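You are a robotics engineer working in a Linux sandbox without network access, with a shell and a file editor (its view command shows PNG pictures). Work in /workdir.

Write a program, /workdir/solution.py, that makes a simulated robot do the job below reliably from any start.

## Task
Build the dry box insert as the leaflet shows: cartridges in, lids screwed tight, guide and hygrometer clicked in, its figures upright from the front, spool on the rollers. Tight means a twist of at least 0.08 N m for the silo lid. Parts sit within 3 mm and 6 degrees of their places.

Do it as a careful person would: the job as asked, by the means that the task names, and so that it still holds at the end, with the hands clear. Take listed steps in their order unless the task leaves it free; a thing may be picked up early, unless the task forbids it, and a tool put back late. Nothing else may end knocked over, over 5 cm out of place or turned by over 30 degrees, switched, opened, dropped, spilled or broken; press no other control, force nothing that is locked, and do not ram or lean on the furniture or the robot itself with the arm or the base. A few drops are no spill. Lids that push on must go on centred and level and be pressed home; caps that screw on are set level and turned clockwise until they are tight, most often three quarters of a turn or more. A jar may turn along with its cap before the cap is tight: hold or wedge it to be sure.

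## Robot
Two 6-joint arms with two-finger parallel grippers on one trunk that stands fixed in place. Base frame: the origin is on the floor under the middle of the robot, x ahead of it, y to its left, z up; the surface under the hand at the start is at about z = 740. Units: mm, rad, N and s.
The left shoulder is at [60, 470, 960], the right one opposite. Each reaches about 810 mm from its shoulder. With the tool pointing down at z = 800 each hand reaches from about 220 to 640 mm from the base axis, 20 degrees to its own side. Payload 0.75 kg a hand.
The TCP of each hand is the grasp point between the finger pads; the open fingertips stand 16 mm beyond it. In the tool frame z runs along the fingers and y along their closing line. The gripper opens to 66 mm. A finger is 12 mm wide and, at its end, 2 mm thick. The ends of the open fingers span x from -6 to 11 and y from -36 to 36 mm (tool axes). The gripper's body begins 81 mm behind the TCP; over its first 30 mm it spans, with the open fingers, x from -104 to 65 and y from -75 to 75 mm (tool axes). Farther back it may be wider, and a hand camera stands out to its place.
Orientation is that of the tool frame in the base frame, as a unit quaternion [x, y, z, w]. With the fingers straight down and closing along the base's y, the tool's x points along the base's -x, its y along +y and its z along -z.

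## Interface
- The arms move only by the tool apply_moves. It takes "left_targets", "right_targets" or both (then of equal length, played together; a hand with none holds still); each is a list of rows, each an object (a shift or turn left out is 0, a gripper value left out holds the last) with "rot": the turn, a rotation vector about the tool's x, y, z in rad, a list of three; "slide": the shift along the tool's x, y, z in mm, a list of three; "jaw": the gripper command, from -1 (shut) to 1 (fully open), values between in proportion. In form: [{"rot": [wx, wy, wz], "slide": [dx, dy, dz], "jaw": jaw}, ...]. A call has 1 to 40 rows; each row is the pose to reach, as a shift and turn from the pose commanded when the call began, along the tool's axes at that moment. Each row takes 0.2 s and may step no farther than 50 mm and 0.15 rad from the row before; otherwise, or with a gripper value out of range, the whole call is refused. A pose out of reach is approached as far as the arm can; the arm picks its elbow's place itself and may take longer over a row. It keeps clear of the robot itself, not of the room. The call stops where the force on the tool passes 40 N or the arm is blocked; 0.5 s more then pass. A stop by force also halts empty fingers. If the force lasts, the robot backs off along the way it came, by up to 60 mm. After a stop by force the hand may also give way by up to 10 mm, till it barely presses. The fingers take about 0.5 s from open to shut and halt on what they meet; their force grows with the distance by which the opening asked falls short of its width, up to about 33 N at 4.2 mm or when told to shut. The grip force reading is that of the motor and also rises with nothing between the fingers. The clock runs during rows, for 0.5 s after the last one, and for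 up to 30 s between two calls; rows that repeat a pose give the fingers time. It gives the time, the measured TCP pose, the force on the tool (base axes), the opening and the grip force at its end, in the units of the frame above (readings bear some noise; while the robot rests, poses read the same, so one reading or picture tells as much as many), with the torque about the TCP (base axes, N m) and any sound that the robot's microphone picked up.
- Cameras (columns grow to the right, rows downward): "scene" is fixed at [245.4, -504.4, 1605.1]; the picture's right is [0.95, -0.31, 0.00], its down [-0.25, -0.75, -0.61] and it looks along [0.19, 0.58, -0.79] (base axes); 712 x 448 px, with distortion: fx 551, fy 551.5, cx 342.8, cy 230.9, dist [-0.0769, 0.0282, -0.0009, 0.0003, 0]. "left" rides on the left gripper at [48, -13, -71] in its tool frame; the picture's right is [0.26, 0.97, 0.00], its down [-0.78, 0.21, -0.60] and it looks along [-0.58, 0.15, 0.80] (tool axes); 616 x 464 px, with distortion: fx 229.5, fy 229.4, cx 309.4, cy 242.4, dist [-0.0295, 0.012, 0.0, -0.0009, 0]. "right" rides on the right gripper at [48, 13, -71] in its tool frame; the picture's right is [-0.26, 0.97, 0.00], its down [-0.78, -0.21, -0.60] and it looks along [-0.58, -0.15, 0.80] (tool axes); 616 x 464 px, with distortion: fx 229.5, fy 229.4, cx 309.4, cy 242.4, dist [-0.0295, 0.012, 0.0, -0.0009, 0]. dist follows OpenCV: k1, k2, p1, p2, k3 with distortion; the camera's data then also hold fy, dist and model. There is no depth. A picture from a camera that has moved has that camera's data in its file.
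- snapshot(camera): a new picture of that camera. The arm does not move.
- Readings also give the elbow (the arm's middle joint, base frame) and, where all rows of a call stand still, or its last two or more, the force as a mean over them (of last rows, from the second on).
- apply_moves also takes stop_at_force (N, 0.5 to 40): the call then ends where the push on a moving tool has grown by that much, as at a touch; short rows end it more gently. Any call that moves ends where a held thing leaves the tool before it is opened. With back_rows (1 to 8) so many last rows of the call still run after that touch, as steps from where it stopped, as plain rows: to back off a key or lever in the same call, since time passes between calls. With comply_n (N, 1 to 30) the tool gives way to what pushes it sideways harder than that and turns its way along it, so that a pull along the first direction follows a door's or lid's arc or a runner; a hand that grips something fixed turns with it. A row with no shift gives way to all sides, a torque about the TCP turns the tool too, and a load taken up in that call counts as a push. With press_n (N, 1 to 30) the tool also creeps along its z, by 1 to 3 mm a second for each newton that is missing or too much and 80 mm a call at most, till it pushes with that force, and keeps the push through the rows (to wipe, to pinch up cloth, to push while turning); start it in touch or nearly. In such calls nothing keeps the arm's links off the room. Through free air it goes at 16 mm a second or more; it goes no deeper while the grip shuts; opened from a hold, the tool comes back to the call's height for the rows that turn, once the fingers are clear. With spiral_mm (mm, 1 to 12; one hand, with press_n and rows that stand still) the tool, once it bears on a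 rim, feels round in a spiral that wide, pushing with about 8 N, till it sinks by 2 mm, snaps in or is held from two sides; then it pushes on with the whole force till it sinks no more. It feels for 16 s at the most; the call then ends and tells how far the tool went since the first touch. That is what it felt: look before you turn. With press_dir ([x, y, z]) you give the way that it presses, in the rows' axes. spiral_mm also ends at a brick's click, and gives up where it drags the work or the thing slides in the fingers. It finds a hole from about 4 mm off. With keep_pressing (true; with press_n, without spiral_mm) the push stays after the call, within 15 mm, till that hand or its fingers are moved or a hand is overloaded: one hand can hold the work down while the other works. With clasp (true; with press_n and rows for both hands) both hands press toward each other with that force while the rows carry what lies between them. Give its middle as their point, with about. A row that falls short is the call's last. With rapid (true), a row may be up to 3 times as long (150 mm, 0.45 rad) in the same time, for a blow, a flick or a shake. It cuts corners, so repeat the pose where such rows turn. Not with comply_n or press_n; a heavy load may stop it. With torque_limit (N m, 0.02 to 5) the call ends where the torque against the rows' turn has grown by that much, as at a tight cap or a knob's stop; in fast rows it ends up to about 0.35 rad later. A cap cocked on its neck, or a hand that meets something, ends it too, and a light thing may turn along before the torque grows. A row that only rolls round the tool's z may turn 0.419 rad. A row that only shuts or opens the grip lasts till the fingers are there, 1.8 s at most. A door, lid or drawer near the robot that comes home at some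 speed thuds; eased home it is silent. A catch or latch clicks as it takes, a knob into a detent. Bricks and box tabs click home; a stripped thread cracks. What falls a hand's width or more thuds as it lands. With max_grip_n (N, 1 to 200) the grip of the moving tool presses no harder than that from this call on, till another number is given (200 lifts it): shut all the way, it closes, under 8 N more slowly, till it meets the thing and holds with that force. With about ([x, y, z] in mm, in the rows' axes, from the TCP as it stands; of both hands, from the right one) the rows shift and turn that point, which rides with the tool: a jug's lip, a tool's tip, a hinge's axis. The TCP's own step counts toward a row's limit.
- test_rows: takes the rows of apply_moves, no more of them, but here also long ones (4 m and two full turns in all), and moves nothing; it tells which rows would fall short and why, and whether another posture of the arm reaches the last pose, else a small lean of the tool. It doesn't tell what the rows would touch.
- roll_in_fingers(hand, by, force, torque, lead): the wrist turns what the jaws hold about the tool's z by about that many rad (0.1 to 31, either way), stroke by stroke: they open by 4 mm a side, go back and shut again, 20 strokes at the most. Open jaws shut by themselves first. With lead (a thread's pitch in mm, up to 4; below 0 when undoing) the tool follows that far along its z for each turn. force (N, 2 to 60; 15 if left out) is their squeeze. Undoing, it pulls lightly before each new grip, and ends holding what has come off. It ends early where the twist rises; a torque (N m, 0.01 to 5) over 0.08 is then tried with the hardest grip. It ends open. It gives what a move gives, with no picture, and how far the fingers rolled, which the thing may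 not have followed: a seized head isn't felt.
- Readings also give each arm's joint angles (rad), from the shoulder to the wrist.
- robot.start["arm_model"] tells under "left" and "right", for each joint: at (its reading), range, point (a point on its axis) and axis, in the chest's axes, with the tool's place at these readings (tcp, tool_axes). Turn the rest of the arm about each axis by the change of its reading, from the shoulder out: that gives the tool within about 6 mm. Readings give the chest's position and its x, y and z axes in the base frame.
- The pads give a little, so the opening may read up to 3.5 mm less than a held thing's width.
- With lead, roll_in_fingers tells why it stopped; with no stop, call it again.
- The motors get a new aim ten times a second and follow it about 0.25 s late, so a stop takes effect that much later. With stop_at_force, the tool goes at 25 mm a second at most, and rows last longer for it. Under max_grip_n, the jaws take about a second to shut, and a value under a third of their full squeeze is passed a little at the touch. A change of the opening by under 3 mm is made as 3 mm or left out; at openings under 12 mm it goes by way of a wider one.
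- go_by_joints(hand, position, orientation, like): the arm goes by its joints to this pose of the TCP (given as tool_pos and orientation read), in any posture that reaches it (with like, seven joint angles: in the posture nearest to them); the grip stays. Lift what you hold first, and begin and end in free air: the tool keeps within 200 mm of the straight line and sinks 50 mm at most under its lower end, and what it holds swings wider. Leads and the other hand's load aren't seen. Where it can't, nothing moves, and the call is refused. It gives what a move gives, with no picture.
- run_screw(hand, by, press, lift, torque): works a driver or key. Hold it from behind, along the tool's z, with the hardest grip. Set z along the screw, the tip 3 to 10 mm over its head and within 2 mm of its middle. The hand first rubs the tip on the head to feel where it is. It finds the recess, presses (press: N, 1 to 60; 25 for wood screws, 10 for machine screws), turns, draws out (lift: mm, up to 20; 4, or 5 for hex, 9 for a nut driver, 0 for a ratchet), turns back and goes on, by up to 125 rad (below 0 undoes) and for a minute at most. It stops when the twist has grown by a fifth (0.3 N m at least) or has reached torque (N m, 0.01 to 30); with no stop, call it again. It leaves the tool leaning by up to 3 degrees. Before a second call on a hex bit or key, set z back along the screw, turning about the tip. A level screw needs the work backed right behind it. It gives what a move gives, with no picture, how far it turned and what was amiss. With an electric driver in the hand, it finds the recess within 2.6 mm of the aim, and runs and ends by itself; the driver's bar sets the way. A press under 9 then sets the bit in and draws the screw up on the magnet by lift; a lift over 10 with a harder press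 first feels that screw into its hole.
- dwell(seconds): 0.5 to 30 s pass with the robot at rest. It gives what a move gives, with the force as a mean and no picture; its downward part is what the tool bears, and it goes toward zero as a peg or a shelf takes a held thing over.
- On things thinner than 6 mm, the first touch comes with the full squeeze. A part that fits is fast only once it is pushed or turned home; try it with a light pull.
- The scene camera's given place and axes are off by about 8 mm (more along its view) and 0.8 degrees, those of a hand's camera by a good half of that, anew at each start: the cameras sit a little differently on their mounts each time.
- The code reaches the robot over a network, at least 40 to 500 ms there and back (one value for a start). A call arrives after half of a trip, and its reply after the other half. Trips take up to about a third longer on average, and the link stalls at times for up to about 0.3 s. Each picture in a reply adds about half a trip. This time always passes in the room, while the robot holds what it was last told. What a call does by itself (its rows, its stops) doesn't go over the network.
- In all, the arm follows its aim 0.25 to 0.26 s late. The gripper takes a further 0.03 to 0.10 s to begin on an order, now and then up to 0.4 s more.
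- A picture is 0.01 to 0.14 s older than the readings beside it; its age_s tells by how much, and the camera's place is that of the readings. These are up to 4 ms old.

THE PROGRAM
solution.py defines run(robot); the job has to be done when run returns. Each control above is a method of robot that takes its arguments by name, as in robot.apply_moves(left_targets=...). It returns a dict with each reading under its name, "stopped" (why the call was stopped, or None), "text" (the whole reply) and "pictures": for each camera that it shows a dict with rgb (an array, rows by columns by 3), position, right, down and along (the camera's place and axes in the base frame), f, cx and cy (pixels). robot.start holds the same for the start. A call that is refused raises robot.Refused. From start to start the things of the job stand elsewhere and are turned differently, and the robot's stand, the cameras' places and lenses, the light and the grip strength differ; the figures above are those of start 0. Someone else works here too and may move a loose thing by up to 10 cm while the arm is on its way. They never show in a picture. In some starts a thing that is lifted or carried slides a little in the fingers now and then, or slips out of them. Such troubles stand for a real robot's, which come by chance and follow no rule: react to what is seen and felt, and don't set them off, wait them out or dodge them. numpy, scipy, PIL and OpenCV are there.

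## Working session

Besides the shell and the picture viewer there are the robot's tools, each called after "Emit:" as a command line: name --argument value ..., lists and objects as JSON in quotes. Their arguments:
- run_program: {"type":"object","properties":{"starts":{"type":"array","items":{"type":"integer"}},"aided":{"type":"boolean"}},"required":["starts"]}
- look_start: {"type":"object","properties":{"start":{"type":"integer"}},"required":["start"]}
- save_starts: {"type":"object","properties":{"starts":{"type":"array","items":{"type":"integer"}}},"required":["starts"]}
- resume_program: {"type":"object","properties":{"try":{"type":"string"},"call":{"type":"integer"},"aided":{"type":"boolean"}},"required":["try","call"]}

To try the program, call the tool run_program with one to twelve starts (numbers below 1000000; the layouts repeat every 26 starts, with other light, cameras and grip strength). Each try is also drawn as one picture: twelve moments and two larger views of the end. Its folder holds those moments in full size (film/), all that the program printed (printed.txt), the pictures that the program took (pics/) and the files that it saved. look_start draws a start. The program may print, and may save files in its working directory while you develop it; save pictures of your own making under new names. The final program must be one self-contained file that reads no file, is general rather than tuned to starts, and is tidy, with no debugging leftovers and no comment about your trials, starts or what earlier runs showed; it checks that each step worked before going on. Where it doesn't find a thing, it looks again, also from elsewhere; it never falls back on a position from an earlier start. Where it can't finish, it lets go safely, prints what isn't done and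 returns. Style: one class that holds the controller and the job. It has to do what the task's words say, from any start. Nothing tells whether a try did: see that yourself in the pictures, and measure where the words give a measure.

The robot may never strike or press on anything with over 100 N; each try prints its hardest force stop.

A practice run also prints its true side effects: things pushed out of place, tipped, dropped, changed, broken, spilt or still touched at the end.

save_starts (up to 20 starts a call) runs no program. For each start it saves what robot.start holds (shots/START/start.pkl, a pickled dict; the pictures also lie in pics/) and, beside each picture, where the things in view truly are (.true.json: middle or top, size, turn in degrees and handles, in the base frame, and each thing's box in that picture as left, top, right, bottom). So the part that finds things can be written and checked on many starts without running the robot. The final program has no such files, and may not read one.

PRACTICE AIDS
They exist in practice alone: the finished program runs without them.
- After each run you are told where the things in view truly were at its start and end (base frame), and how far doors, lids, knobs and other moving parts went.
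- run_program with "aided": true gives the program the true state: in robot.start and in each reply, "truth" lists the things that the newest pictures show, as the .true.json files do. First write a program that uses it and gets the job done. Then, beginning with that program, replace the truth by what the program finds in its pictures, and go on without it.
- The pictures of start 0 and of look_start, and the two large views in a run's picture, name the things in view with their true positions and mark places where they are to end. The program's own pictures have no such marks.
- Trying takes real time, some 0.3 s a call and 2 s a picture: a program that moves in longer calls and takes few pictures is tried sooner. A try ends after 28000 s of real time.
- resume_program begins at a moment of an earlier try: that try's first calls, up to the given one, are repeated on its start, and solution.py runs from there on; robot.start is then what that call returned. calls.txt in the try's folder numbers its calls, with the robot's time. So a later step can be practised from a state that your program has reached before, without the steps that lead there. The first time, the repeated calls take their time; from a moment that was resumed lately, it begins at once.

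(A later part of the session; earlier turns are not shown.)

```bash
cd /workdir && cat src/d_parts.py src/e_arm.py src/f_plan.py src/g_kinds.py
```

```text
# ---------------------------------------------------------------- the parts, in mm
# The chassis has its origin on the table between the silos, the guide's socket toward -x and its
# front toward -y. Round parts have their axis along z.

SILO_X, SILO_TOP, PLATE_TOP = 99.0, 44.0, 4.0
LEAD = 3.0 / (2 * np.pi)
RING_Y, RING_TOP, DISPLAY = -68.0, 12.0, 20.0
SOCKET_X, SOCKET_TOP = -146.0, 17.0
POCKET_X, POCKET_TOP = 40.0, 27.1
# The corners of a finger in the tool's axes, with y counted from its gripping face, and the point that grips.
FINGER = np.array([(-0.94, -0.58, 16), (8.44, -0.48, 16), (8.44, 1.63, 16), (-21, 4.89, -40), (15.95, 16.37, -20),
                   (19, 3, -20), (-27, 7, -60), (-20, 45, -60), (30, 7, -50), (27, 45, -45), (21, 22, -22)])
PAD, LID_PAD = np.array([[3.0, 0.0, 8.0], [0.9, 0.0, 8.0]])


def chassis_shape():
    edges, tubes = [], []
    blocks = [block((-157, 120), (-42, 42), (0, PLATE_TOP)), block((-28, 28), (-94, 0), (0, PLATE_TOP))]
    straights = [((-149, 41.9), (112, 41.9), EY, 70), ((-149, -41.9), (-58, -41.9), -EY, 26),
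                 ((58, -41.9), (112, -41.9), -EY, 16), ((-160, -31), (-160, 31), -EX, 20),
                 ((123, -31), (123, 31), EX, 20), ((-28, -48), (-28, -87), -EX, 12),
                 ((28, -48), (28, -87), EX, 12), ((-19, -96), (19, -96), -EY, 12)]
    corners = [(112.2, 31.1, 10.8, 0), (-149.2, 31.1, 10.8, 90), (-149.2, -31.1, 10.8, 180),
               (112.2, -31.1, 10.8, 270), (-19.3, -87.3, 8.7, 180), (19.3, -87.3, 8.7, 270)]
    for z, up, outline, crease in ((4.3, 1, BLUISH, LIGHT), (0, -1, -LIGHT, NONE)):
        edges += [line((*a, z), (*b, z), n, EZ * up, out, outline, crease) for a, b, out, n in straights]
        edges += [arc((x, y, z), r, 5, up, 1, outline, crease, (a, a + 90)) for x, y, r, a in corners]
    for side in (-1, 1):
        rim = (side * SILO_X, 0, 43.8)
        edges += [arc(rim, 15.35, 48, 1, -1, LIGHT, LIGHT), arc(rim, 18.5, 48, 1, 1, PALE, LIGHT)]
        tubes.append((side * SILO_X, 0, 15.35, 19.5, 0, 43.8))
        for end in (-1, 1):
            walls = [((-16, 16), (38.9, 41), (12, 1)), ((-16, -13.7), (29.2, 38.9), (1, 3)),
                     ((13.7, 16), (29.2, 38.9), (1, 3))]
            for xs, ys, counts in walls:
                xs, ys = np.add(xs, side * POCKET_X), sorted(np.multiply(ys, end))
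                edges.append(oblong(*xs, *ys, POCKET_TOP, counts, 1, LIGHT, LIGHT))
                blocks.append(block(xs, ys, (0, POCKET_TOP)))
        blocks += [block((SOCKET_X + side * 6.3, SOCKET_X + side * 9.4), (-13.4, 13.4), (0, 15.4)),
                   block((SOCKET_X - 9.4, SOCKET_X + 9.4), (side * 10.3, side * 13.4), (0, 15.4))]
    edges += [arc((0, RING_Y, RING_TOP), 22.24, 60, 1, -1, LIGHT, LIGHT),
              arc((0, RING_Y, RING_TOP), 24.44, 60, 1, 1, LIGHT, LIGHT),
              oblong(SOCKET_X - 9.4, SOCKET_X + 9.4, -13.4, 13.4, SOCKET_TOP, (7, 10), 1, LIGHT, LIGHT),
              oblong(SOCKET_X - 6.3, SOCKET_X + 6.3, -10.3, 10.3, 15.4, (6, 9), -1, LIGHT, LIGHT)]
    tubes.append((0, RING_Y, 22.2, 24.4, 0, RING_TOP))
    return shape(edges, tubes, blocks)


def cartridge_shape():
    return shape([arc((0, 0, 54), 14.8, 48, 1, 1, GREY), arc((0, 0, 50), 14.6, 48, -1, 1, -ORANGE),
                  arc((0, 0, 4.5), 14.3, 48, -1, 1, ORANGE)],
                 [(0, 0, 0, 13.8, 0, 50), (0, 0, 0, 14.7, 50, 54)], sides=[(0, 0, 14.55, 6, 44, 14, ORANGE)])


def lid_shape():
    return shape([arc((0, 0, 27.2), 22.55, 72, 1, 1, BLUE, LIGHT / 2), arc((0, 0, 1), 22.8, 72, -1, 1, BLUE)],
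                 [(0, 0, 0, 22.4, 1, 27.2)], sides=[(0, 0, 23.1, 2, 25, 12, BLUE)])


def hygrometer_shape():
    return shape([arc((0, 0, 19.6), 19.5, 60, 1, 1, -LIGHT), arc((0, 0, 0.7), 20.1, 60, -1, 1, -LIGHT),
                  oblong(-15.1, 15.1, -9.15, 9.15, DISPLAY, (20, 12), 1, LIGHT, LIGHT)],
                 [(0, 0, 0, 19.8, 0, 19)], sides=[(0, 0, 20.15, 1, 19, 10, -LIGHT)])


def roller_shape():
    edges, tubes, sides = [], [(0, 0, 0, 11, -35.8, 35.8)], [(0, 0, 11.15, -24.5, 24.5, 24, PALE)]
    for end in (-1, 1):
        edges += [arc((0, 0, end * 27.9), 15.1, 48, end, 1, PALE), arc((0, 0, end * 25.5), 15.1, 48, -end, 1, PALE),
                  arc((0, 0, end * 36), 8.1, 24, end, 1, -LIGHT, -LIGHT), arc((0, 0, end * 36), 10.8, 36, end, 1, LIGHT)]
        flange = sorted((end * 25.5, end * 27.9))
        tubes.append((0, 0, 0, 15.1, *flange))
        sides.append((0, 0, 15.1, *flange, 2, PALE))
    return shape(edges, tubes, sides=sides)


def spool_shape():
    edges, tubes = [], [(0, 0, 26, 59.3, -22.15, 22.15)]
    for end in (-1, 1):
        edges += [arc((0, 0, end * 22.15), 70.1, 120, end, 1, -LIGHT), arc((0, 0, end * 19.2), 70.1, 120, -end, 1, -LIGHT),
                  arc((0, 0, end * 22.3), 47.6, 72, end, 1, LIGHT, LIGHT),
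                  arc((0, 0, end * 22.3), 33.75, 60, end, -1, LIGHT, LIGHT),
                  arc((0, 0, end * 18.7), 60.3, 90, end, 1, PURPLE, PURPLE)]
        tubes.append((0, 0, 26, 70.1, *sorted((end * 19.2, end * 22.15))))
    return shape(edges, tubes, sides=[(0, 0, 60.3, -19.2, 19.2, 12, PURPLE)])


def guide_shape():
    edges, corners = [], [block((-5.94, 5.94), (-9.75, 9.75), (0,))]
    for side in (-1, 1):
        face = pose((side * 5.94, 0, 72.25), [[0, 0, side], [side, 0, 0], [0, 1, 0]])
        edges += [turned(arc((0, 0, 0), 9.75, 16, 1, 1, GREEN, NONE, (0, 180)), face),
                  turned(arc((0, -0.5, 0.6), 5, 18, 1, 1, ORANGE / 2, ORANGE / 2), face)]
        edges += [line((side * 5.94, y * 9.75, 22), (side * 5.94, y * 9.75, 72.25), 24, side * EX, y * EY, GREEN)
                  for y in (-1, 1)]
    for angle in np.radians(np.arange(0, 181, 20)):
        before, out, after = (rot(EX * (angle + step)) @ EY for step in (-0.175, 0, 0.175))
        ends = [72.25 * EZ + 9.75 * out + x * EX for x in (-5.94, 5.94)]
        edges.append(line(*ends, 6, before, after, GREEN))
        corners.append(ends)
    return shape(edges, blocks=[np.vstack(corners)])


def fingers_shape(opening):
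    """Both fingers, in the tool's axes."""
    edges, blocks = [], []
    for side in (-1, 1):
        p = (FINGER + (0, opening / 2, 0)) * (1, side, 1)
        for a, b, count, faces in ((p[0], p[3], 40, (-side * EY, -EX)), (p[0], p[1], 8, (-side * EY, EZ)),
                                   (p[2], 0.2 * p[2] + 0.8 * p[4], 32, (EX, side * EY + EZ))):
            along = unit(b - a)
            edges.append(line(a, b, count, *[unit(n - along * (along @ n)) for n in faces], -LIGHT, -LIGHT))
        blocks.append(p)
    return shape(edges), shape([np.zeros((0, 15))], blocks=blocks)


def hand_points(opening):
    """Points on the outside of the gripper, in the tool's axes."""
    slices = [(16, -1, 8.5, 2), (4, -5, 12, 7), (-8, -9, 15, 12), (-20, -13, 20, 20), (-33, -18, 24, 33),
              (-45, -22, 28, 43), (-62, -27, 30, 43)]
    finger = np.vstack([block((x0, (x0 + x1) / 2, x1), (0, y / 2, y), (z,)) for z, x0, x1, y in slices])
    finger = finger + (0, opening / 2, 0)
    return np.vstack([finger, finger * (1, -1, 1), block((-30, 0, 30), np.linspace(-75, 75, 7), (-81, -111)),
                      block(np.linspace(-104, 65, 8), (-35, 0, 35), (-81, -115, -150)),
                      block((-35, 0, 35), (-35, 0, 35), (-190, -230))])


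SHAPES = {"chassis": chassis_shape, "roller": roller_shape, "cartridge": cartridge_shape, "lid": lid_shape,
          "hygrometer": hygrometer_shape, "guide": guide_shape, "spool": spool_shape}


# ---------------------------------------------------------------- the arms

TABLE = 740.0
HANDS = ("left", "right")
JOINTS = [0, 1, 3, 4, 5, 6]
DOWN = np.diag([-1.0, 1.0, -1.0])
# Weight and friction make a joint rest off its aim: reading minus aim after moving up (first row) or down.
# The shoulder's figures hold with the wrist 500 mm out, and grow in proportion.
LAG = np.array([[-2.6, 6.0, 1.5, -3.0, -3.8, -3.0], [4.0, 35.0, 13.0, 3.0, 2.5, 4.0]]) / 1000
STIFFNESS = np.array([270.0, 270, 250, 120, 145, 100])
REACH = 592.0
JOINT_MARGINS = np.array([0.1, 0.015, 0.1, 1.0, 0.12, 0.2])
# What the readings don't tell of an arm: offsets of its joints, a shift of its base, a step at its tool.
ARM_DOUBT = np.array([0.02, 0.012, 0.012, 0.06, 0.02, 0.04, 1.5, 1.5, 3, 0.8, 0.8, 0.8, 0.004, 0.004, 0.004])


def pointing(yaw, pitch=0.0, lean=0.0):
    """Tool axes with the fingers down and the camera looking toward yaw; then the fingers are
    tipped that way by pitch, and to the left of it by lean."""
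    return rot(EZ * yaw) @ rot(-EY * pitch) @ rot(EX * lean) @ DOWN


def make_arm(model, chest):
    left, _, right = np.linalg.svd(np.array(model["tool_axes"], float).T)
    return SimpleNamespace(at=np.array(model["at"])[JOINTS], limits=np.array(model["range"])[JOINTS].T,
                           points=carry(chest, np.array(model["point"])[JOINTS]),
                           axes=unit(np.array(model["axis"])[JOINTS]) @ chest[:3, :3].T,
                           tool=chest @ pose(model["tcp"], left @ right))


def forward(arm, joints):
    """The tool's pose at these joint angles, and how it moves (shift, turn) with each of them."""
    turn, shift, points, axes = np.eye(3), np.zeros(3), [], []
    for point, axis, angle in zip(arm.points, arm.axes, joints - arm.at):
        points.append(turn @ point + shift)
        axes.append(turn @ axis)
        turn = turn @ rot(axis * angle)
        shift = points[-1] - turn @ point
    tool = pose(shift, turn) @ arm.tool
    return tool, np.hstack([np.cross(axes, tool[:3, 3] - points), axes]).T


def angle_about(axis, a, b):
    return np.arctan2(np.linalg.det([axis, a, b]), a @ b - (a @ axis) * (b @ axis))


def wrist_reach(arm, tool):
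    """From the shoulder to the wrist, with the tool at this pose."""
    return tool[..., :3, 3] - np.linalg.norm(arm.tool[:3, 3] - arm.points[4]) * tool[..., :3, 2] - arm.points[1]


def backward(arm, tool):
    """Joint angles that bring the tool to a pose, or as near as the arm's length allows,
    with the elbow up and the wrist bent down, or up if the fingers are near level."""
    upper, fore = arm.points[2] - arm.points[1], arm.points[4] - arm.points[2]
    a, b = np.linalg.norm(upper), np.linalg.norm(fore)
    reach = wrist_reach(arm, tool)
    bend = np.arccos(np.clip((reach @ reach - a * a - b * b) / (2 * a * b), -1, 0.98))
    turns = [angle_about(arm.axes[0], upper + fore, reach), 0, bend - angle_about(arm.axes[2], upper, fore)]
    swung = rot(arm.axes[0] * turns[0])
    turns[1] = angle_about(arm.axes[1], upper + rot(arm.axes[2] * turns[2]) @ fore, swung.T @ reach)
    rest = (swung @ rot(arm.axes[1] * turns[1]) @ rot(arm.axes[2] * turns[2])).T @ tool[:3, :3] @ arm.tool[:3, :3].T
    twist_axis, pitch_axis, roll_axis = arm.axes[3:]
    pitch = np.arccos(np.clip(unit(fore) @ rest @ arm.tool[:3, 2], -1, 1))
    tip = (pitch if tool[2, 2] < -0.3 else -pitch) - angle_about(pitch_axis, fore, arm.tool[:3, 2])
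    tipped = rot(pitch_axis * tip)
    twist = angle_about(twist_axis, tipped @ roll_axis, rest @ roll_axis)
    roll = angle_about(roll_axis, pitch_axis, (rot(twist_axis * twist) @ tipped).T @ rest @ pitch_axis)
    return wrap(arm.at + (*turns, twist, tip, roll))


def lag_scale(arm, tool):
    out = np.linalg.norm((wrist_reach(arm, tool) + 50 * tool[:3, 2])[:2])
    return np.array([1, out / 500, 1, 1, 1, 1])


def true_tool(arm, joints, errors):
    return pose(errors[6:9]) @ forward(arm, joints + errors[:6])[0] @ nudge(errors[9:])


def joints_for(arm, tool, errors):
    plain = pose(-errors[6:9]) @ tool @ inverse(nudge(errors[9:]))
    return backward(arm, plain @ inverse(forward(arm, backward(arm, plain))[0]) @ plain) - errors[:6]


# ---------------------------------------------------------------- where the chassis can stand

def plate_gaps(u, v):
    """How far points, given in the chassis' axes, lie outside its plate."""
    gaps = []
    for middle_u, middle_v, half_u, half_v in ((-18.5, 0, 141.5, 42), (0, -48, 28, 48)):
        du, dv = np.abs(u - middle_u) - half_u, np.abs(v - middle_v) - half_v
        gaps.append(np.hypot(np.maximum(du, 0), np.maximum(dv, 0)) + np.minimum(np.maximum(du, dv), 0))
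    return np.minimum(*gaps)


def chassis_gaps(stands, discs):
    """For rows of x, y and yaw: how far the chassis' plate keeps from discs (x, y, radius) and
    from the ends of the room that it has on the table."""
    x, y, yaw = stands.T
    cos, sin = np.cos(yaw), np.sin(yaw)
    corners = np.array([x + u * cos - v * sin
                        for u, v in ((-158, -40), (-158, 40), (121, -40), (121, 40), (-26, -94), (26, -94))])
    gaps = [corners.min(0) - 195, 720 - corners.max(0)]
    for cx, cy, radius in discs:
        gaps.append(plate_gaps((cx - x) * cos + (cy - y) * sin, (cy - y) * cos - (cx - x) * sin) - radius)
    return np.min(gaps, 0)


def stand_poses(stands):
    places = np.tile(np.eye(4), (len(stands), 1, 1))
    places[:, :3, :3] = Rotation.from_rotvec(stands[:, 2:] * EZ).as_matrix()
    places[:, :3, 3] = np.c_[stands[:, :2], np.full(len(stands), TABLE)]
    return places


def spare_reach(arm, tools):
    """How much of the arm's length is left at these tool poses. The wrist has to keep off the robot's
    stand, and the fingers must not point back at the shoulder."""
    reach = wrist_reach(arm, tools)
    wrist = reach + arm.points[1]
    outward = (unit(reach[..., :2]) * tools[..., :2, 2]).sum(-1)
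    return np.min([REACH - np.linalg.norm(reach, axis=-1), 200 * (outward + 0.12),
                   np.maximum(wrist[..., 0] - 290, wrist[..., 2] - 910)], 0)


def cheapest_way(start, toll, price):
    """The way of the chassis over a grid of x, y and yaw to the stand with the least price plus
    cost of getting there. toll and price are functions of rows of stands."""
    steps = np.array([15.0, 15.0, np.radians(10)])
    lows, highs = np.minimum((230, -300), start[:2]), np.maximum((640, 260), start[:2])
    before, after = (np.ceil(np.abs(end - start[:2]) / steps[:2]).astype(int) for end in (lows, highs))
    size = (*(before + after + 1), 36)
    cells = np.indices(size).reshape(3, -1).T
    stands = start + (cells - (*before, 0)) * steps
    tolls, links = toll(stands), []
    for move in np.indices((3, 3, 3)).reshape(3, -1).T[14:] - 1:
        other = cells + move
        inside = np.flatnonzero(((other >= 0) & (other < size))[:, :2].all(1))
        other = np.ravel_multi_index(other[inside].T, size, mode="wrap")
        links.append((np.linalg.norm(move * (15, 15, 20)) * (tolls[inside] + tolls[other]) / 2, inside, other))
    lengths, inside, other = (np.concatenate(part) for part in zip(*links))
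    costs, came_from = dijkstra(coo_matrix((lengths, (inside, other)), (len(cells),) * 2), directed=False,
                                indices=np.ravel_multi_index((*before, 0), size), return_predecessors=True)
    way = [int(np.argmin(costs + 200 * (costs > 0) + price(stands)))]
    while came_from[way[-1]] >= 0:
        way.append(came_from[way[-1]])
    way = stands[way[::-1]]
    way[:, 2] = np.unwrap(way[:, 2])
    way[1:-1] = (way[:-2] + 2 * way[1:-1] + way[2:]) / 4
    return way


# ---------------------------------------------------------------- what goes where
# For each kind of part, in the leaflet's order: the hand that fits it, its seats in the chassis, the heights
# above a seat at which it first meets the chassis and at which it rests until it is made fast, its width in the grip, how far the fingers open for it,
# its radius on the table, its weight (N), how it stands on the table, how much higher in its holder,
# how many turns of it are worth trying in a picture, and how far its height and tilt may differ.

AXLE = np.array([[0.0, 1, 0], [0, 0, 1], [1, 0, 0]])
KINDS = {
    "roller": SimpleNamespace(hand="left", seats=[pose((x, 0, 22), AXLE) for x in (POCKET_X, -POCKET_X)],
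                              mouth=16, unfast=0, width=22.3, wide=40, radius=38, weight=0.3,
                              stance=pose((0, 0, 15), AXLE), perch=4.5, turns=12, play=(2.0, 0.05)),
    "cartridge": SimpleNamespace(hand="right", seats=[pose((x, 0, 5)) for x in (-SILO_X, SILO_X)],
                                 mouth=40, unfast=0, width=28.7, wide=52, radius=15, weight=0.3,
                                 stance=pose(), perch=0, turns=1, play=(1.5, 0.006)),
    "lid": SimpleNamespace(hand="right", seats=[pose((x, 0, 36)) for x in (-SILO_X, SILO_X)],
                           mouth=22, unfast=4.5, width=46.5, wide=66, radius=24, weight=0.2,
                           stance=pose(), perch=0, turns=1, play=(1.5, 0.006)),
    "hygrometer": SimpleNamespace(hand="right", seats=[pose((0, RING_Y, 5))],
                                  mouth=8, unfast=1, width=40, wide=62, radius=21, weight=0.2,
                                  stance=pose(), perch=0, turns=6, play=(1.5, 0.006)),
    "guide": SimpleNamespace(hand="left", seats=[pose((SOCKET_X, 0, 5))],
                             mouth=12, unfast=3, width=19.5, wide=40, radius=12, weight=0.2,
                             stance=pose(), perch=4, turns=9, play=(1.5, 0.01)),
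    "spool": SimpleNamespace(hand="left", seats=[pose((0, 0, 92), AXLE)],
                             mouth=8, unfast=0, width=42, wide=62, radius=72, weight=2.8,
                             stance=pose((0, 0, 70), AXLE), perch=5, turns=12, play=(2.0, 0.01)),
}
TIGHT, STROKE = 0.08, 5.2
GRIP_HEIGHTS = {"cartridge": 50.0, "lid": 18.0, "hygrometer": 18.0, "guide": 58.0}


def standing(kind, place):
    """The pose of a part that stands on the table or in its holder, with the x, y and yaw of this place."""
    yaw = heading(place[:3, 2]) - np.pi / 2 if kind in ("roller", "spool") else heading(place[:3, 0])
    return flat(*place[:2, 3], TABLE + KINDS[kind].perch, yaw) @ KINDS[kind].stance


def doubt_at(place, shift, height, tilt, turn):
    """The covariance of a step of a part, in its own axes, from deviations in the base's axes."""
    axes = np.kron(np.eye(2), place[:3, :3])
    return axes.T @ np.diag([shift, shift, height, tilt, tilt, turn]) ** 2 @ axes


def align(kind, place, goal):
    """Of the poses in which a part is as good as at its goal, the one that is turned the least from place."""
    axis = goal[:3, 2]
    if kind == "hygrometer":
        return goal
    if kind == "guide":
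        return goal if place[:3, 0] @ goal[:3, 0] > 0 else goal @ flat(0, 0, 0, np.pi)
    if kind in ("roller", "spool") and place[:3, 2] @ axis < 0:
        axis = -axis
    return pose(goal[:3, 3], between(place[:3, 2], axis) @ place[:3, :3])


def grasps_from_above(point, yaws, pitches=(0, 10, 20, 30, 40), leans=(0,), pad=PAD):
    return [(pose(point, pointing(yaw, pitch, lean)) @ pose(-pad), 12 * pitch + 3 * (pitch > 0) + 10 * abs(lean))
            for yaw in yaws for pitch in np.radians(pitches) for lean in np.radians(leans)]


def grasps(kind, place):
    """Tool poses that grip a part at this place, each with a cost."""
    centre, both_ways = place[:3, 3], np.array([0, np.pi])
    if kind == "spool":
        return [(pose(centre + 46 * EZ - 4 * level(yaw), pointing(yaw + skew, np.pi / 2) @ rot(EZ * roll))
                 @ pose((-PAD[0], 0, 0)), 60 * abs(skew)) for yaw in heading(place[:3, 2]) + both_ways
                for skew in np.radians([0, -8, 8, -16, 16]) for roll in (-np.pi / 2, np.pi / 2)]
    if kind == "roller":
        return grasps_from_above(centre, heading(place[:3, 2]) + both_ways, (0, 15), (0, -10, 10, -20, 20))
    point = centre + EZ * GRIP_HEIGHTS[kind]
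    if kind == "guide":
        return grasps_from_above(point, heading(place[:3, 0]) + both_ways, (0, -10, 10, 20, 30))
    return grasps_from_above(point, np.radians(np.arange(0, 360, 15)), pad=LID_PAD if kind == "lid" else PAD)


def landings(kind, held, goal):
    """Tool poses that bring a part, held like this, to its goal."""
    places = [tool @ held for tool, _ in grasps(kind, goal)]
    aligned = [align(kind, place, goal) for place in places]
    likeness = np.array([np.trace(a[:3, :3].T @ b[:3, :3]) for a, b in zip(places, aligned)])
    return [place @ inverse(held) for place, like in zip(aligned, likeness) if like > likeness.max() - 0.01]
```

```bash
cd /workdir && cat src/h_paint.py src/m_control.py
```

```text
# ---------------------------------------------------------------- colours
# Each kind's range of brightness, of red over green and of blue over green, as logarithms relative
# to the table's own; and the height and the size of the patch that shows it.

PAINTS = {
    "chassis": ((-1.2, -0.25, 0.11), (0.1, 0.1, 0.36), 6, None),
    "roller": ((-0.35, -0.25, 0.09), (1.0, 0.1, 0.36), 22, 9),
    "cartridge": ((-1.6, 0.2, -3.0), (0.2, 1.5, -0.3), 25, 9),
    "lid": ((-1.5, -1.5, 0.5), (0.2, -0.2, 2.0), 18, 12),
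    "hygrometer": ((-9.0, -0.3, -0.3), (-1.0, 0.3, 0.3), 12, 13),
    "guide": ((-2.3, -3.0, -0.7), (0.0, -0.4, 0.05), 48, 9),
    "spool": ((-9.0, -0.2, -0.3), (-0.6, 1.0, 2.0), 75, 40),
}
LOOKOUTS = ((400, 250), (570, 250), (480, 70), (480, 430), (300, 100), (660, 80))
CELL = 4.0
CELLS = np.moveaxis(np.mgrid[200:790:CELL, -620:620:CELL], 0, -1)


def from_above(view, camera, height):
    """The logarithm of the picture on the cells of a level plane, and which cells show."""
    points = carry(inverse(camera), np.dstack([CELLS, np.full(CELLS.shape[:2], TABLE + height)]))
    pixels = project(view, points)
    shows = (pixels > 0).all(-1) & (pixels < view["image"].shape[1::-1]).all(-1) & (points[..., 2] > 10)
    for form, place, _ in view["cover"]:
        back = inverse(place)
        shows[shows] = ~hidden(form, back[:3, 3], carry(back, points[shows]), 3.0)
    return np.log(sample(view["image"], pixels) + 8), shows


def paint_map(view, camera, kind):
    """On the cells: 1 where the kind's colour shows, -1 where another does, 0 where nothing shows."""
    low, high, height, _ = PAINTS[kind]
    colour, shows = from_above(view, camera, height)
    if shows.any():
        colour = colour - np.median(colour[shows], 0)
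    tint = np.dstack([colour.mean(-1), colour[..., 0] - colour[..., 1], colour[..., 2] - colour[..., 1]])
    return (shows * np.where(((tint > low) & (tint < high)).all(-1), 1, -1)).astype(np.float32)


def patches(view, camera, kind):
    """The middles of the largest patches of a kind's colour."""
    paint, size = np.maximum(paint_map(view, camera, kind), 0), PAINTS[kind][3] / CELL
    dense = cv2.GaussianBlur(paint, (0, 0), size) - cv2.GaussianBlur(paint, (0, 0), 3 * size)
    peaks = (dense > 0.15) & (dense >= cv2.dilate(dense, np.ones((9, 9))))
    labels, middles = cv2.connectedComponents((dense > 0.1).astype(np.uint8))[1], []
    for peak in np.argwhere(peaks)[np.argsort(-dense[peaks])[:10]]:
        cells, middle = CELLS[labels == labels[tuple(peak)]], CELLS[tuple(peak)]
        for _ in range(3):
            middle = cells[np.linalg.norm(cells - middle, axis=1) < 1.3 * max(KINDS[kind].radius, 20)].mean(0)
        if np.linalg.norm(camera[:3, 3] - (*middle, TABLE)) < 490 and all(np.hypot(*(middle - one)) > 8 for one in middles):
            middles.append(middle)
    return middles


def chassis_guesses(view, camera):
    """The places at which the chassis' plate covers the most of its colour, the likeliest first."""
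    paint = paint_map(view, camera, "chassis")
    around = np.mgrid[-200:201:CELL, -200:201:CELL].reshape(2, -1).T
    found = []
    for yaw in np.radians(np.arange(0, 360, 6)):
        edge = plate_gaps(*(around @ rot(EZ * yaw)[:2, :2]).T)
        stencil = ((edge < 0) - 0.7 * (edge > 10) * (edge < 30)).astype(np.float32).reshape(101, 101)
        score = cv2.filter2D(paint, -1, stencil, borderType=cv2.BORDER_CONSTANT)
        found.append((score.max(), *CELLS.reshape(-1, 2)[score.argmax()], yaw))
    found = np.array(found)
    peaks = found[(found[:, 0] >= np.roll(found[:, 0], 1)) & (found[:, 0] > np.roll(found[:, 0], -1))]
    return [flat(x, y, TABLE, yaw) for _, x, y, yaw in peaks[np.argsort(-peaks[:, 0])[:3]]]


def figures_up(view, place):
    """The hygrometer's place, turned so that the large figures of its display lie toward its y."""
    band = np.array([(x, y, DISPLAY) for x in (-11, -9.5, -8, -6.5, 6.5, 8, 9.5, 11) for y in (3, 4, 5, 6)])
    upper, lower = (sample(view["image"], project(view, carry(place, band * (1, side, 1)))).mean() for side in (1, -1))
    return place if upper < lower else place @ flat(0, 0, 0, np.pi)


# ---------------------------------------------------------------- the controller and the job

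class Builder:
    def __init__(self, robot):
        self.robot, self.ready, self.snapped = robot, False, False
        start = robot.start
        chest = pose(start["chest position"], np.array(start["chest axes"]).T)
        self.arms = {hand: make_arm(start["arm_model"][hand], chest) for hand in HANDS}
        self.note(start)
        for number, (hand, arm) in enumerate(self.arms.items()):
            arm.aim, arm.lag, arm.way, arm.strain = arm.joints.copy(), LAG.copy(), np.zeros(6), np.zeros(6)
            arm.lost, arm.load, arm.held, arm.weight, arm.jaw = True, None, None, 0.0, 1.0
            arm.slot = slice(15 * number, 15 * number + 15)
            arm.mount = inverse(forward(arm, arm.joints)[0]) @ make_view(start["pictures"][hand])["given"]
            arm.looked = arm.joints.copy()
        # One Kalman filter holds the errors of both arms and the chassis' x, y and yaw.
        self.state = np.zeros(33)
        self.spread = np.diag(np.r_[ARM_DOUBT, ARM_DOUBT, 1, 1, 1] ** 2)
        self.forms = {kind: make() for kind, make in SHAPES.items()}
        self.body = SimpleNamespace(kind="chassis", place=np.eye(4), state="seated", seat=np.eye(4))
        self.things, self.holders = [self.body], []
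        self.steps = [(kind, seat) for kind, spec in KINDS.items() for seat in spec.seats]

    # ------------------------------------------------------------ moving

    def note(self, reply):
        self.reply = reply
        self.snapped = self.snapped or "snap" in (reply.get("heard") or "")
        for hand, arm in self.arms.items():
            joints = np.array(reply[hand + "_joint angles"])[JOINTS]
            tool, rates = forward(arm, joints)
            miss = reply[hand + "_tool_pos"] - tool[:3, 3]
            arm.joints = joints + rates[:3].T @ np.linalg.solve(rates[:3] @ rates[:3].T + 1e4 * np.eye(3), miss)
            arm.opening = reply[hand + "_opening"]

    def tool(self, hand):
        arm = self.arms[hand]
        return true_tool(arm, arm.joints, self.state[arm.slot])

    def joints(self, hand, tool):
        arm = self.arms[hand]
        return joints_for(arm, tool, self.state[arm.slot])

    def send(self, hand, aims, **options):
        """Gives the joints these aims, one a row. Tells why the robot stopped, if it did."""
        arm = self.arms[hand]
        poses = [forward(arm, arm.aim)[0]]
        for aim in aims:
            step = gap(poses[-1], forward(arm, aim)[0])
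            count = int(max(np.linalg.norm(step[:3]) / 48, np.linalg.norm(step[3:]) / 0.14)) + 1
            poses += [poses[-1] @ nudge(step * k / count) for k in range(1, count + 1)]
        for first in range(0, len(poses) - 1, 40):
            steps = [gap(poses[first], one) for one in poses[first + 1:first + 41]]
            rows = [{"slide": step[:3].tolist(), "rot": step[3:].tolist(), "jaw": arm.jaw} for step in steps]
            self.note(self.robot.apply_moves(**{hand + "_targets": rows}, **options))
            if self.reply["stopped"]:
                break
        arm.aim = aims[-1]
        if self.reply["stopped"] or "press_n" in options or "out of reach" in self.reply["text"]:
            self.lose_aim(hand)
        if arm.load and arm.jaw == -1 and arm.opening < KINDS[arm.load.kind].width - 8:
            raise RuntimeError(f"the {arm.load.kind} has slipped out of the fingers")
        return self.reply["stopped"]

    def lose_aim(self, hand):
        """The robot has shifted the commanded pose by itself: the next free move will tell where to."""
        arm = self.arms[hand]
        arm.aim, arm.strain, arm.lost = arm.joints.copy(), np.zeros(6), True

    @staticmethod
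    def lag(arm, tool):
        return (arm.lag.mean(0) + arm.way * (arm.lag[0] - arm.lag[1]) / 2) * lag_scale(arm, tool)

    def follow(self, hand, tools, push=0.0, free=True, **options):
        """Leads the tool through these poses, aiming ahead of each joint by its friction and its load.
        A downward push (N) is built up on the way."""
        arm = self.arms[hand]
        path = [self.joints(hand, tool) for tool in tools]
        before, at, aim, aims = arm.joints, arm.joints, arm.aim - arm.strain, []
        strain = forward(arm, path[-1])[1][2] * (arm.weight - push) / 1000 / STIFFNESS
        for tool, joints, share in zip(tools, path, np.linspace(0, 1, len(path) + 1)[1:]):
            going = np.abs(joints - at) > 0.0007
            arm.way = np.where(going, np.sign(joints - at), arm.way)
            at = np.where(going, joints, at)
            aim = np.where(going, joints - self.lag(arm, tool), aim)
            aims.append(aim + share * strain + (1 - share) * arm.strain)
        arm.strain = strain
        stopped = self.send(hand, aims + aims[-1:], **options)
        if free and not push and not stopped:
            surprise = np.where(np.abs(at - before) > 0.004, arm.joints - arm.aim + strain - self.lag(arm, tools[-1]), 0)
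            if arm.lost:
                arm.aim = arm.aim + surprise
            else:
                arm.lag += np.clip(surprise, -0.01, 0.01) * np.where(arm.way == np.array([[1], [-1]]), 0.15, 0.05)
        return stopped

    def route(self, hand, target, corners=(), speed=1.0):
        """Tool poses along straight lines through the corners to a pose, easing in and out. The tool
        turns about the vertical in the sense that its roll joint allows."""
        arm = self.arms[hand]
        start = self.tool(hand)
        change = self.joints(hand, target) - arm.joints
        spin = sum(forward(arm, arm.joints + share * change)[1][5] @ change for share in (0.1, 0.3, 0.5, 0.7, 0.9)) / 5
        turn = target[:3, :3] @ start[:3, :3].T
        yaw = spin + wrap(np.arctan2(turn[1, 0] - turn[0, 1], turn[0, 0] + turn[1, 1]) - spin)
        tilt = rot_vector(rot(-EZ * yaw) @ turn)
        points = np.array([start[:3, 3], *corners, target[:3, 3]])
        marks = np.r_[0, np.cumsum(np.linalg.norm(np.diff(points, axis=0), axis=1) + 1e-6)]
        span = max(marks[-1] / 40, np.hypot(yaw, np.linalg.norm(tilt)) / 0.13) / speed
        shares = np.sin(np.linspace(0, np.pi / 2, int(span + 1.5 * np.sqrt(span)) + 2)[1:]) ** 2
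        return [pose([np.interp(share * marks[-1], marks, points[:, k]) for k in range(3)],
                     rot(EZ * yaw * share) @ rot(tilt * share) @ start[:3, :3]) for share in shares]

    def move(self, hand, target, corners=(), speed=1.0, **options):
        return self.follow(hand, self.route(hand, target, corners, speed), **options)

    def swing(self, hand, target):
        """Goes to a pose by the joints, as is needed where the wrist has to bend the other way."""
        arm = self.arms[hand]
        arm.way = np.zeros(6)
        joints = self.joints(hand, target) - self.lag(arm, target)
        tool = forward(arm, joints)[0]
        self.note(self.robot.go_by_joints(hand=hand, position=tool[:3, 3].tolist(), like=np.insert(joints, 2, 0).tolist(),
                                          orientation=Rotation.from_matrix(tool[:3, :3]).as_quat().tolist()))
        arm.aim, arm.strain, arm.lost = joints, np.zeros(6), False

    def grip(self, hand, opening, **options):
        arm = self.arms[hand]
        arm.jaw = float(np.clip(opening / 33 - 1, -1, 1))
        self.send(hand, [arm.aim], **options)
        return arm.opening

    # ------------------------------------------------------------ seeing

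    def look(self, hand):
        arm = self.arms[hand]
        view = make_view(self.robot.snapshot(camera=hand)["pictures"][hand])
        view.update(hand=hand, joints=arm.joints, cover=[(fingers_shape(arm.opening)[1], inverse(arm.mount), 1.5)])
        # The step at the tool stands for flex that changes as the arm moves.
        keep = np.ones(33)
        keep[arm.slot][9:] = np.exp(-np.linalg.norm(arm.joints - arm.looked) / 1.5)
        fresh = np.zeros(33)
        fresh[arm.slot] = ARM_DOUBT ** 2
        self.state *= keep
        self.spread = self.spread * np.outer(keep, keep) + np.diag(fresh * (1 - keep ** 2))
        arm.looked = arm.joints
        return view

    def camera(self, view, state=None):
        arm = self.arms[view["hand"]]
        return true_tool(arm, view["joints"], (self.state if state is None else state)[arm.slot]) @ arm.mount

    def chassis(self, state=None):
        x, y, yaw = (self.state if state is None else state)[30:]
        return flat(x, y, TABLE, yaw)

    def put_chassis(self, place, shift, turn):
        self.state[30:] = *place[:2, 3], heading(place[:3, 0])
        self.spread[30:] = self.spread[:, 30:] = 0
        self.spread[30:, 30:] = np.diag([shift, shift, turn]) ** 2
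        self.place_seated()

    def place_seated(self):
        for thing in self.having("seated"):
            thing.place = self.chassis() @ thing.seat

    def having(self, state, kind=None):
        return [one for one in self.things if one.state == state and kind in (None, one.kind)]

    def forget(self, thing):
        self.things = [one for one in self.things if one is not thing]

    def find_mount(self, hand):
        """Finds where the camera sits on the hand from the open fingers in its picture."""
        arm = self.arms[hand]
        view = dict(self.look(hand), cover=[])
        form, given = fingers_shape(arm.opening)[0], inverse(arm.mount)
        fits = []
        for shift in [(0, 0, 0), *(5 * np.eye(3)), *(-5 * np.eye(3))]:
            start = slide_shape(view, form, given @ pose(shift), 30)[0]
            fits.append(fit_shape(view, form, start, [4, 4, 4, 0.008, 0.008, 0.008],
                                  reaches=(16, 12, 8, 6, 4, 3, 2, 2), prior=given))
        best = max(fits, key=lambda fit: fit["count"])
        if best["share"] > 0.7:
            arm.mount = inverse(best["place"])
        return best["share"] > 0.7

    def cover(self, view, but=None):
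        """The things that may hide something in a picture."""
        arm, back = self.arms[view["hand"]], inverse(self.camera(view))
        places = [(one, inverse(arm.mount) @ arm.held if one is arm.load else back @ one.place)
                  for one in self.things if one is not but and (one.state != "held" or one is arm.load)]
        return [(self.forms[one.kind], place, 1.0) for one, place in places]

    def see_chassis(self, view, start=None):
        """Fits the chassis near where it is believed to be and learns from it. Tells whether it was there."""
        def shown(state):
            return inverse(self.camera(view, state)) @ self.chassis(state)

        form, prior, cover = self.forms["chassis"], shown(self.state), self.cover(view, self.body)
        steps = np.diag(np.sqrt(np.diag(self.spread))) / 100
        rates = np.array([gap(prior, shown(self.state + step)) / step.sum() for step in steps]).T
        doubt = rates @ self.spread @ rates.T + np.diag([0.15, 0.15, 0.2, 0.0015, 0.0015, 0.0007]) ** 2
        fit = fit_shape(view, form, prior if start is None else start, doubt, cover, (4, 3, 2, 2), prior)
        if fit["share"] < 0.7:
            start = slide_shape(view, form, prior, 30, cover)[0]
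            other = fit_shape(view, form, start, doubt, cover, (12, 8, 8, 6, 4, 3, 2, 2), prior)
            fit = max(fit, other, key=lambda one: one["count"])
        step = gap(prior, fit["place"])
        if fit["share"] < 0.5 or fit["count"] < 60 or step @ np.linalg.solve(doubt, step) > 80:
            return False
        gain = self.spread @ rates.T @ np.linalg.inv(doubt)
        self.state = self.state + gain @ step
        self.state = self.state + gain @ gap(shown(self.state), fit["place"])
        left = np.linalg.inv(np.linalg.inv(doubt) + fit["info"] / 2)
        self.spread = self.spread - gain @ (doubt - left) @ gain.T
        self.place_seated()
        return True
```

```bash
cd /workdir && cat src/n_find.py src/n_handle.py src/o_stand.py
```

```text
    def see(self, view, thing, shift=6.0, turn=0.1, play=None):
        """Fits a thing near where it is believed to be. Tells whether it was there."""
        camera, form = self.camera(view), self.forms[thing.kind]
        prior, cover = inverse(camera) @ thing.place, self.cover(view, thing)
        doubt = doubt_at(thing.place, shift, *(play or KINDS[thing.kind].play), turn)
        fit = fit_shape(view, form, prior, doubt, cover, (5, 4, 3, 2, 2))
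        if fit["share"] < 0.8:
            start = slide_shape(view, form, prior, int(np.clip(3 * shift * view["f"] / prior[2, 3], 6, 40)), cover)[0]
            fit = max(fit, fit_shape(view, form, start, doubt, cover, (8, 6, 4, 3, 2, 2), prior),
                      key=lambda one: one["count"])
        if fit["share"] < 0.5 or fit["count"] < 18:
            return False
        thing.place = camera @ (figures_up(view, fit["place"]) if thing.kind == "hygrometer" else fit["place"])
        return True

    def see_load(self, view):
        """Fits the held thing in its own hand's picture. Tells whether it was there."""
        arm = self.arms[view["hand"]]
        prior = inverse(arm.mount) @ arm.held
        axes = np.kron(np.eye(2), arm.held[:3, :3])
        doubt = axes.T @ np.diag([2, 0.4, 2, 0.01, 0.04, 0.02]) ** 2 @ axes
        form = self.forms[arm.load.kind]
        fit = max((fit_shape(view, form, prior, doubt * scale, (), reaches)
                   for scale, reaches in ((1, (5, 4, 3, 2, 2)), (6, (20, 16, 12, 8, 6, 4, 3, 2, 2)))),
                  key=lambda one: one["count"])
        if fit["share"] < 0.5 or fit["count"] < 25:
            return False
        arm.held = arm.mount @ fit["place"]
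        return True

    # ------------------------------------------------------------ finding

    def find_chassis(self, view):
        """Fits the chassis wherever it shows in a picture. Tells whether it does."""
        if self.see_chassis(view):
            return True
        back, fits = inverse(self.camera(view)), []
        for guess in chassis_guesses(view, self.camera(view)):
            cover = [(self.forms[one.kind], back @ guess @ one.seat, 1.0) for one in self.having("seated")[1:]]
            start = slide_shape(view, self.forms["chassis"], back @ guess, 12, cover)[0]
            fits.append(fit_shape(view, self.forms["chassis"], start, [30, 30, 20, 0.07, 0.07, 0.1], cover,
                                  (12, 10, 8, 8, 6, 6, 4, 3, 2, 2)))
        fit = max(fits, key=lambda one: one["count"], default={"share": 0})
        if fit["share"] < 0.5 or fit["count"] < 150:
            return False
        if self.see_chassis(view, fit["place"]):
            return True
        self.put_chassis(self.camera(view) @ fit["place"], 30, 0.2)
        return self.see_chassis(view, fit["place"])

    def look_at(self, hand, point, distance, turn=0, pitch=20):
        """A picture of a point on the table, or from where the hand is if it can't get to see that point."""
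        self.use(hand)
        tool = self.viewpoint(hand, np.array([*point[:2], TABLE + 20]), distance, turn, pitch)
        if tool is not None:
            self.travel(hand, tool)
        return self.look(hand)

    def seek_chassis(self, hand):
        side = 1 if hand == "left" else -1
        for point in (self.state[30:32], (470, 0), (400, 150), (400, -150), (580, 0)):
            for turn in (20, -20):
                if self.find_chassis(self.look_at(hand, point, 390, side * turn)):
                    return
        raise RuntimeError("the chassis is not to be seen")

    def check_chassis(self, hand):
        """Looks at the chassis from where the hand is, or else from elsewhere. Tells whether the hand could stay."""
        view = self.look(hand)
        if self.arms[hand].load:
            self.see_load(view)
        if self.find_chassis(view):
            return True
        self.seek_chassis(hand)
        return False

    def spot(self, view, kind):
        """The places of all the things of a kind that stand free in a picture."""
        camera, form, spec, places = self.camera(view), self.forms[kind], KINDS[kind], []
        back = inverse(camera)
        cover = [(self.forms[one.kind], back @ one.place, 1.0) for one in self.things
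                 if one.state == "seated" or one.state == "loose" and one.kind != kind]
        for x, y in patches(view, camera, kind):
            reach = int(np.clip(1.3 * PAINTS[kind][3] * view["f"] / np.linalg.norm(camera[:3, 3] - (x, y, TABLE)), 6, 40))
            starts = [slide_shape(view, form, back @ flat(x, y, TABLE + spec.perch, yaw) @ spec.stance, reach, cover)
                      for yaw in np.arange(spec.turns) * np.pi / spec.turns]
            fits = []
            for start, _ in sorted(starts, key=lambda one: -one[1])[:3]:
                prior = standing(kind, camera @ start)
                doubt = doubt_at(prior, 15, spec.play[0] + 1, max(spec.play[1], 0.02), 0.3)
                fits.append(fit_shape(view, form, start, doubt, cover, (5, 4, 3, 3, 2, 2), back @ prior))
            fit = max(fits, key=lambda one: one["count"])
            if fit["share"] > 0.62 and fit["count"] > 35 and share_shown(view, form, fit["place"], cover) > 0.6:
                place = camera @ (figures_up(view, fit["place"]) if kind == "hygrometer" else fit["place"])
                places.append(place if kind == "roller" else standing(kind, place))
        return places

    def survey(self, view):
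        """Brings the list of loose things up to date with a picture."""
        back = inverse(self.camera(view))
        for kind in reversed(KINDS):
            if not self.wanted(kind):
                continue
            form, seen = self.forms[kind], []
            for place in self.spot(view, kind):
                same = [one for one in self.things if one.kind == kind and np.linalg.norm((one.place - place)[:2, 3]) < 25]
                if not same:
                    same = [SimpleNamespace(kind=kind, state="loose")]
                    self.things += same
                if same[0].state == "loose":
                    same[0].place = place
                    seen.append(same[0])
            for one in self.having("loose", kind):
                if (all(one is not other for other in seen) and np.linalg.norm((back @ one.place)[:3, 3]) < 400
                        and share_shown(view, form, back @ one.place, self.cover(view, one)) > 0.9
                        and not self.see(view, one, 10)):
                    self.forget(one)

    def wanted(self, kind):
        return sum(step[0] == kind for step in self.steps)

    def search(self, hand, counts, first=()):
        """Looks round, first at the points given, until so many loose things of each kind are known."""
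        lookouts = [(hand, point, 0) for point in first]
        for one in (hand, HANDS[hand == "left"]):
            side = 1 if one == "left" else -1
            lookouts += [(one, (x, y * side), turn) for turn in (0, -40 * side) for x, y in LOOKOUTS]
        for number, (one, point, turn) in enumerate(lookouts):
            if number >= len(first) and all(len(self.having("loose", kind)) >= count for kind, count in counts.items()):
                return
            self.survey(self.look_at(one, point, 330, turn))

    # ------------------------------------------------------------ keeping clear

    def room(self, points, skip=()):
        """How far the nearest of these points is from the table, the robot's stand and the things."""
        gaps = [points[:, 2].min() - TABLE + 6, np.maximum(points[:, 0] - 190, points[:, 2] - 845).min()]
        return min(gaps + [distance_to(self.forms[one.kind], carry(inverse(one.place), points)).min()
                           for one in self.things if one.state != "held" and all(one is not other for other in skip)])

    def effort(self, hand, tool, reach_limit=REACH):
        """A cost for the arm's posture at a pose; infinite where it can't take it."""
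        arm = self.arms[hand]
        reach = np.linalg.norm(wrist_reach(arm, tool))
        if reach > reach_limit:
            return np.inf
        joints = self.joints(hand, tool)
        if (np.minimum(joints - arm.limits[0], arm.limits[1] - joints) < JOINT_MARGINS).any() or abs(joints[4]) < 0.25:
            return np.inf
        return (max(reach - 560, 0) ** 2 / 200 + 0.5 * joints[5] ** 2 + 30 * max(0.55 - abs(joints[4]), 0)
                + (joints[3] - arm.joints[3]) ** 2)

    def viewpoint(self, hand, point, distance, turn=0, pitch=20):
        """An easy tool pose from which the hand's camera sees a point from that far. It looks about
        turn degrees to the left of the way from its shoulder, with the fingers tipped by about pitch."""
        arm, options = self.arms[hand], []
        outward = heading(point - arm.points[1])
        for left in range(-120, 121, 15):
            for tipped in range(0, 41, 10):
                for ahead in (0.2, 0.35, 0.5):
                    axes = pointing(outward + np.radians(left), np.radians(tipped))
                    tool = pose(point - axes @ (arm.mount[:3, 3] + distance * unit((-ahead, 0, 1))), axes)
                    cost = 0.1 * abs(left - turn) + 0.2 * abs(tipped - pitch) + 20 * ahead
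                    options.append((cost + self.effort(hand, tool), tool))
        for cost, tool in sorted(options, key=lambda one: one[0]):
            if cost < np.inf and tool[0, 3] > 230 and self.room(carry(tool, hand_points(66))) > 20:
                return tool
        return None

    def travel(self, hand, target):
        """Takes the hand and its load to a pose, rising as far as the things on the way ask."""
        arm = self.arms[hand]
        if arm.lost:
            self.swing(hand, self.tool(hand))
        if arm.joints[4] * self.joints(hand, target)[4] < 0:
            self.move(hand, pose((*self.tool(hand)[:2, 3], max(self.tool(hand)[2, 3], 980)), self.tool(hand)[:3, :3]))
            self.swing(hand, pose((*target[:2, 3], max(target[2, 3], 1000)), target[:3, :3]))
        points = hand_points(max(arm.opening, 33 * (arm.jaw + 1)))
        if arm.load:
            points = np.vstack([points, carry(arm.held, self.forms[arm.load.kind]["edges"][::4, :3])])
        start = self.tool(hand)
        enough = min(14, *(self.room(carry(end, points)) - 2 for end in (start, target)))
        for rise in (None, 0, 15, 30, 50, 75, 100, 140):
            top = max(start[2, 3], target[2, 3]) + (rise or 0)
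            corners = [] if rise is None else [(*end[:2, 3], top) for end in (start, target)]
            if self.room(np.vstack([carry(tool, points) for tool in self.route(hand, target, corners, 0.5)])) > enough:
                break
        return self.move(hand, target, corners, 0.7 if arm.load else 1.0)

    def park(self, hand):
        side = 1 if hand == "left" else -1
        place = pose((300, 520 * side, 980), pointing(0.3 * side))
        if np.linalg.norm(self.tool(hand)[:3, 3] - place[:3, 3]) > 50:
            self.travel(hand, place)

    def use(self, hand):
        """Gets the other hand out of the way."""
        self.park(HANDS[hand == "left"])
        return self.arms[hand]

    # ------------------------------------------------------------ standing the chassis within reach

    def discs(self, skip=None):
        return self.holders + [(*one.place[:2, 3], KINDS[one.kind].radius) for one in self.having("loose") if one is not skip]

    def seat_tools(self, kind, seat):
        """Tool poses in the chassis' axes from which a step can be done, each with a cost."""
        for spool in self.having("loose", "spool") if kind == "spool" else ():
            grasp = self.choose_grasp("left", spool)[1]
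            if grasp is not None:
                return [(tool, 0) for tool in landings(kind, inverse(grasp) @ spool.place, seat)]
        return grasps(kind, seat)[:None if KINDS[kind].hand == "left" else 1]

    def spare(self, kind, seat, places):
        """How much reach is left for a step, with the chassis at each of these places."""
        arm = self.arms[KINDS[kind].hand]
        return np.max([spare_reach(arm, places @ tool) - 3 * cost for tool, cost in self.seat_tools(kind, seat)], 0)

    def plan_way(self):
        """The way to a stand at which the next step can be done, and as many after it as may be."""
        discs = self.discs()

        def toll(stands):
            places = stand_poses(stands)
            spare = np.max([spare_reach(arm, places @ pose((x, 0, 30), DOWN))
                            for arm in self.arms.values() for x in (-SILO_X, SILO_X)], 0)
            return 1 + np.maximum(25 - chassis_gaps(stands, discs), 0) ** 2 / 30 + np.maximum(-spare, 0) / 20

        def price(stands):
            places = stand_poses(stands)
            spare = np.array([self.spare(kind, seat, places) for kind, seat in self.steps])
            doable = np.cumprod(spare > 2, 0)
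            return (1e5 * (1 - doable[0]) + 1500 * (1 - doable[-1]) + 300 * (1 - doable).sum(0)
                    + (doable * np.maximum(22 - spare, 0) ** 2).sum(0) / 3
                    + 5 * np.maximum(22 - chassis_gaps(stands, discs), 0) ** 2)

        return cheapest_way(self.state[30:], toll, price)

    def choose_handle(self, way):
        """The hand and the grip, on a bare silo, the guide's socket or a roller's pocket, that get farthest along a way."""
        seated = self.having("seated")
        taken = [(one.kind, one.seat[0, 3]) for one in seated]
        grips = [(*grasp, 37) for x in (-SILO_X, SILO_X) if ("lid", x) not in taken
                 for grasp in grasps_from_above((x, 0, 36), np.radians(np.arange(0, 360, 15)))]
        if ("guide", SOCKET_X) not in taken:
            grips += [(tool, cost + 3, 27) for tool, cost in grasps_from_above((SOCKET_X, 0, 15), (0, np.pi))]
        grips += [(tool, cost + 6, 32) for x in (-POCKET_X, POCKET_X) for y in (-36, 36)
                  for tool, cost in grasps_from_above((x, y, 22), (np.pi / 2, -np.pi / 2))]
        places, options = stand_poses(way), []
        for hand, arm in self.arms.items():
            for grip, cost, width in grips:
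                count = np.argmin(np.r_[spare_reach(arm, places @ grip) > 0, False])
                options.append((cost + 0.02 * grip[:2, 3] @ -grip[:2, 0], count, hand, grip, width))
        best, choice = -np.inf, None
        for cost, count, hand, grip, width in sorted(options, key=lambda one: one[0] - 10 * one[1]):
            if count < 2 or 10 * count - cost < best:
                break
            points, tools, efforts = hand_points(width + 20), places @ grip, []
            if self.room(carry(tools[0], points), [self.body]) < 2:
                continue
            for before, tool in zip([tools[0], *tools], tools[:count]):
                effort = self.effort(hand, tool)
                if (effort == np.inf or np.abs(self.joints(hand, tool) - self.joints(hand, before)).max() > 1
                        or self.room(carry(tool, points), seated) < 6):
                    break
                efforts.append(effort)
            if len(efforts) > 1 and 10 * len(efforts) - cost - max(efforts) > best:
                best, choice = 10 * len(efforts) - cost - max(efforts), (hand, grip, width, places[:len(efforts)])
        return choice

    def drag(self, hand, grip, width, places):
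        self.use(hand)
        self.travel(hand, self.chassis() @ grip @ pose((0, 0, -90)))
        self.grip(hand, width + 20)
        for back in (35, 0):
            believed = self.chassis()
            if not self.check_chassis(hand) or np.linalg.norm(((self.chassis() - believed) @ grip)[:3, 3]) > 20:
                return
            self.move(hand, self.chassis() @ grip @ pose((0, 0, -back)), speed=0.6)
        if abs(self.grip(hand, 0) - width) < 5:
            hold = inverse(self.chassis()) @ self.tool(hand)
            halves = [a @ nudge(gap(a, b) * share) for a, b in zip(places, places[1:]) for share in (0.5, 1)]
            self.follow(hand, [pose(EZ) @ place @ grip for place in halves], free=False)
            self.put_chassis(self.tool(hand) @ inverse(hold), 4, 0.04)
        self.grip(hand, width + 20)
        self.move(hand, self.tool(hand) @ pose((0, 0, -90)))
        self.check_chassis(hand)

    def stand_chassis(self):
        for _ in range(6):
            way = self.plan_way()
            choice = self.choose_handle(way) if len(way) > 1 else None
            if choice is None:
                return
            self.drag(*choice)
```

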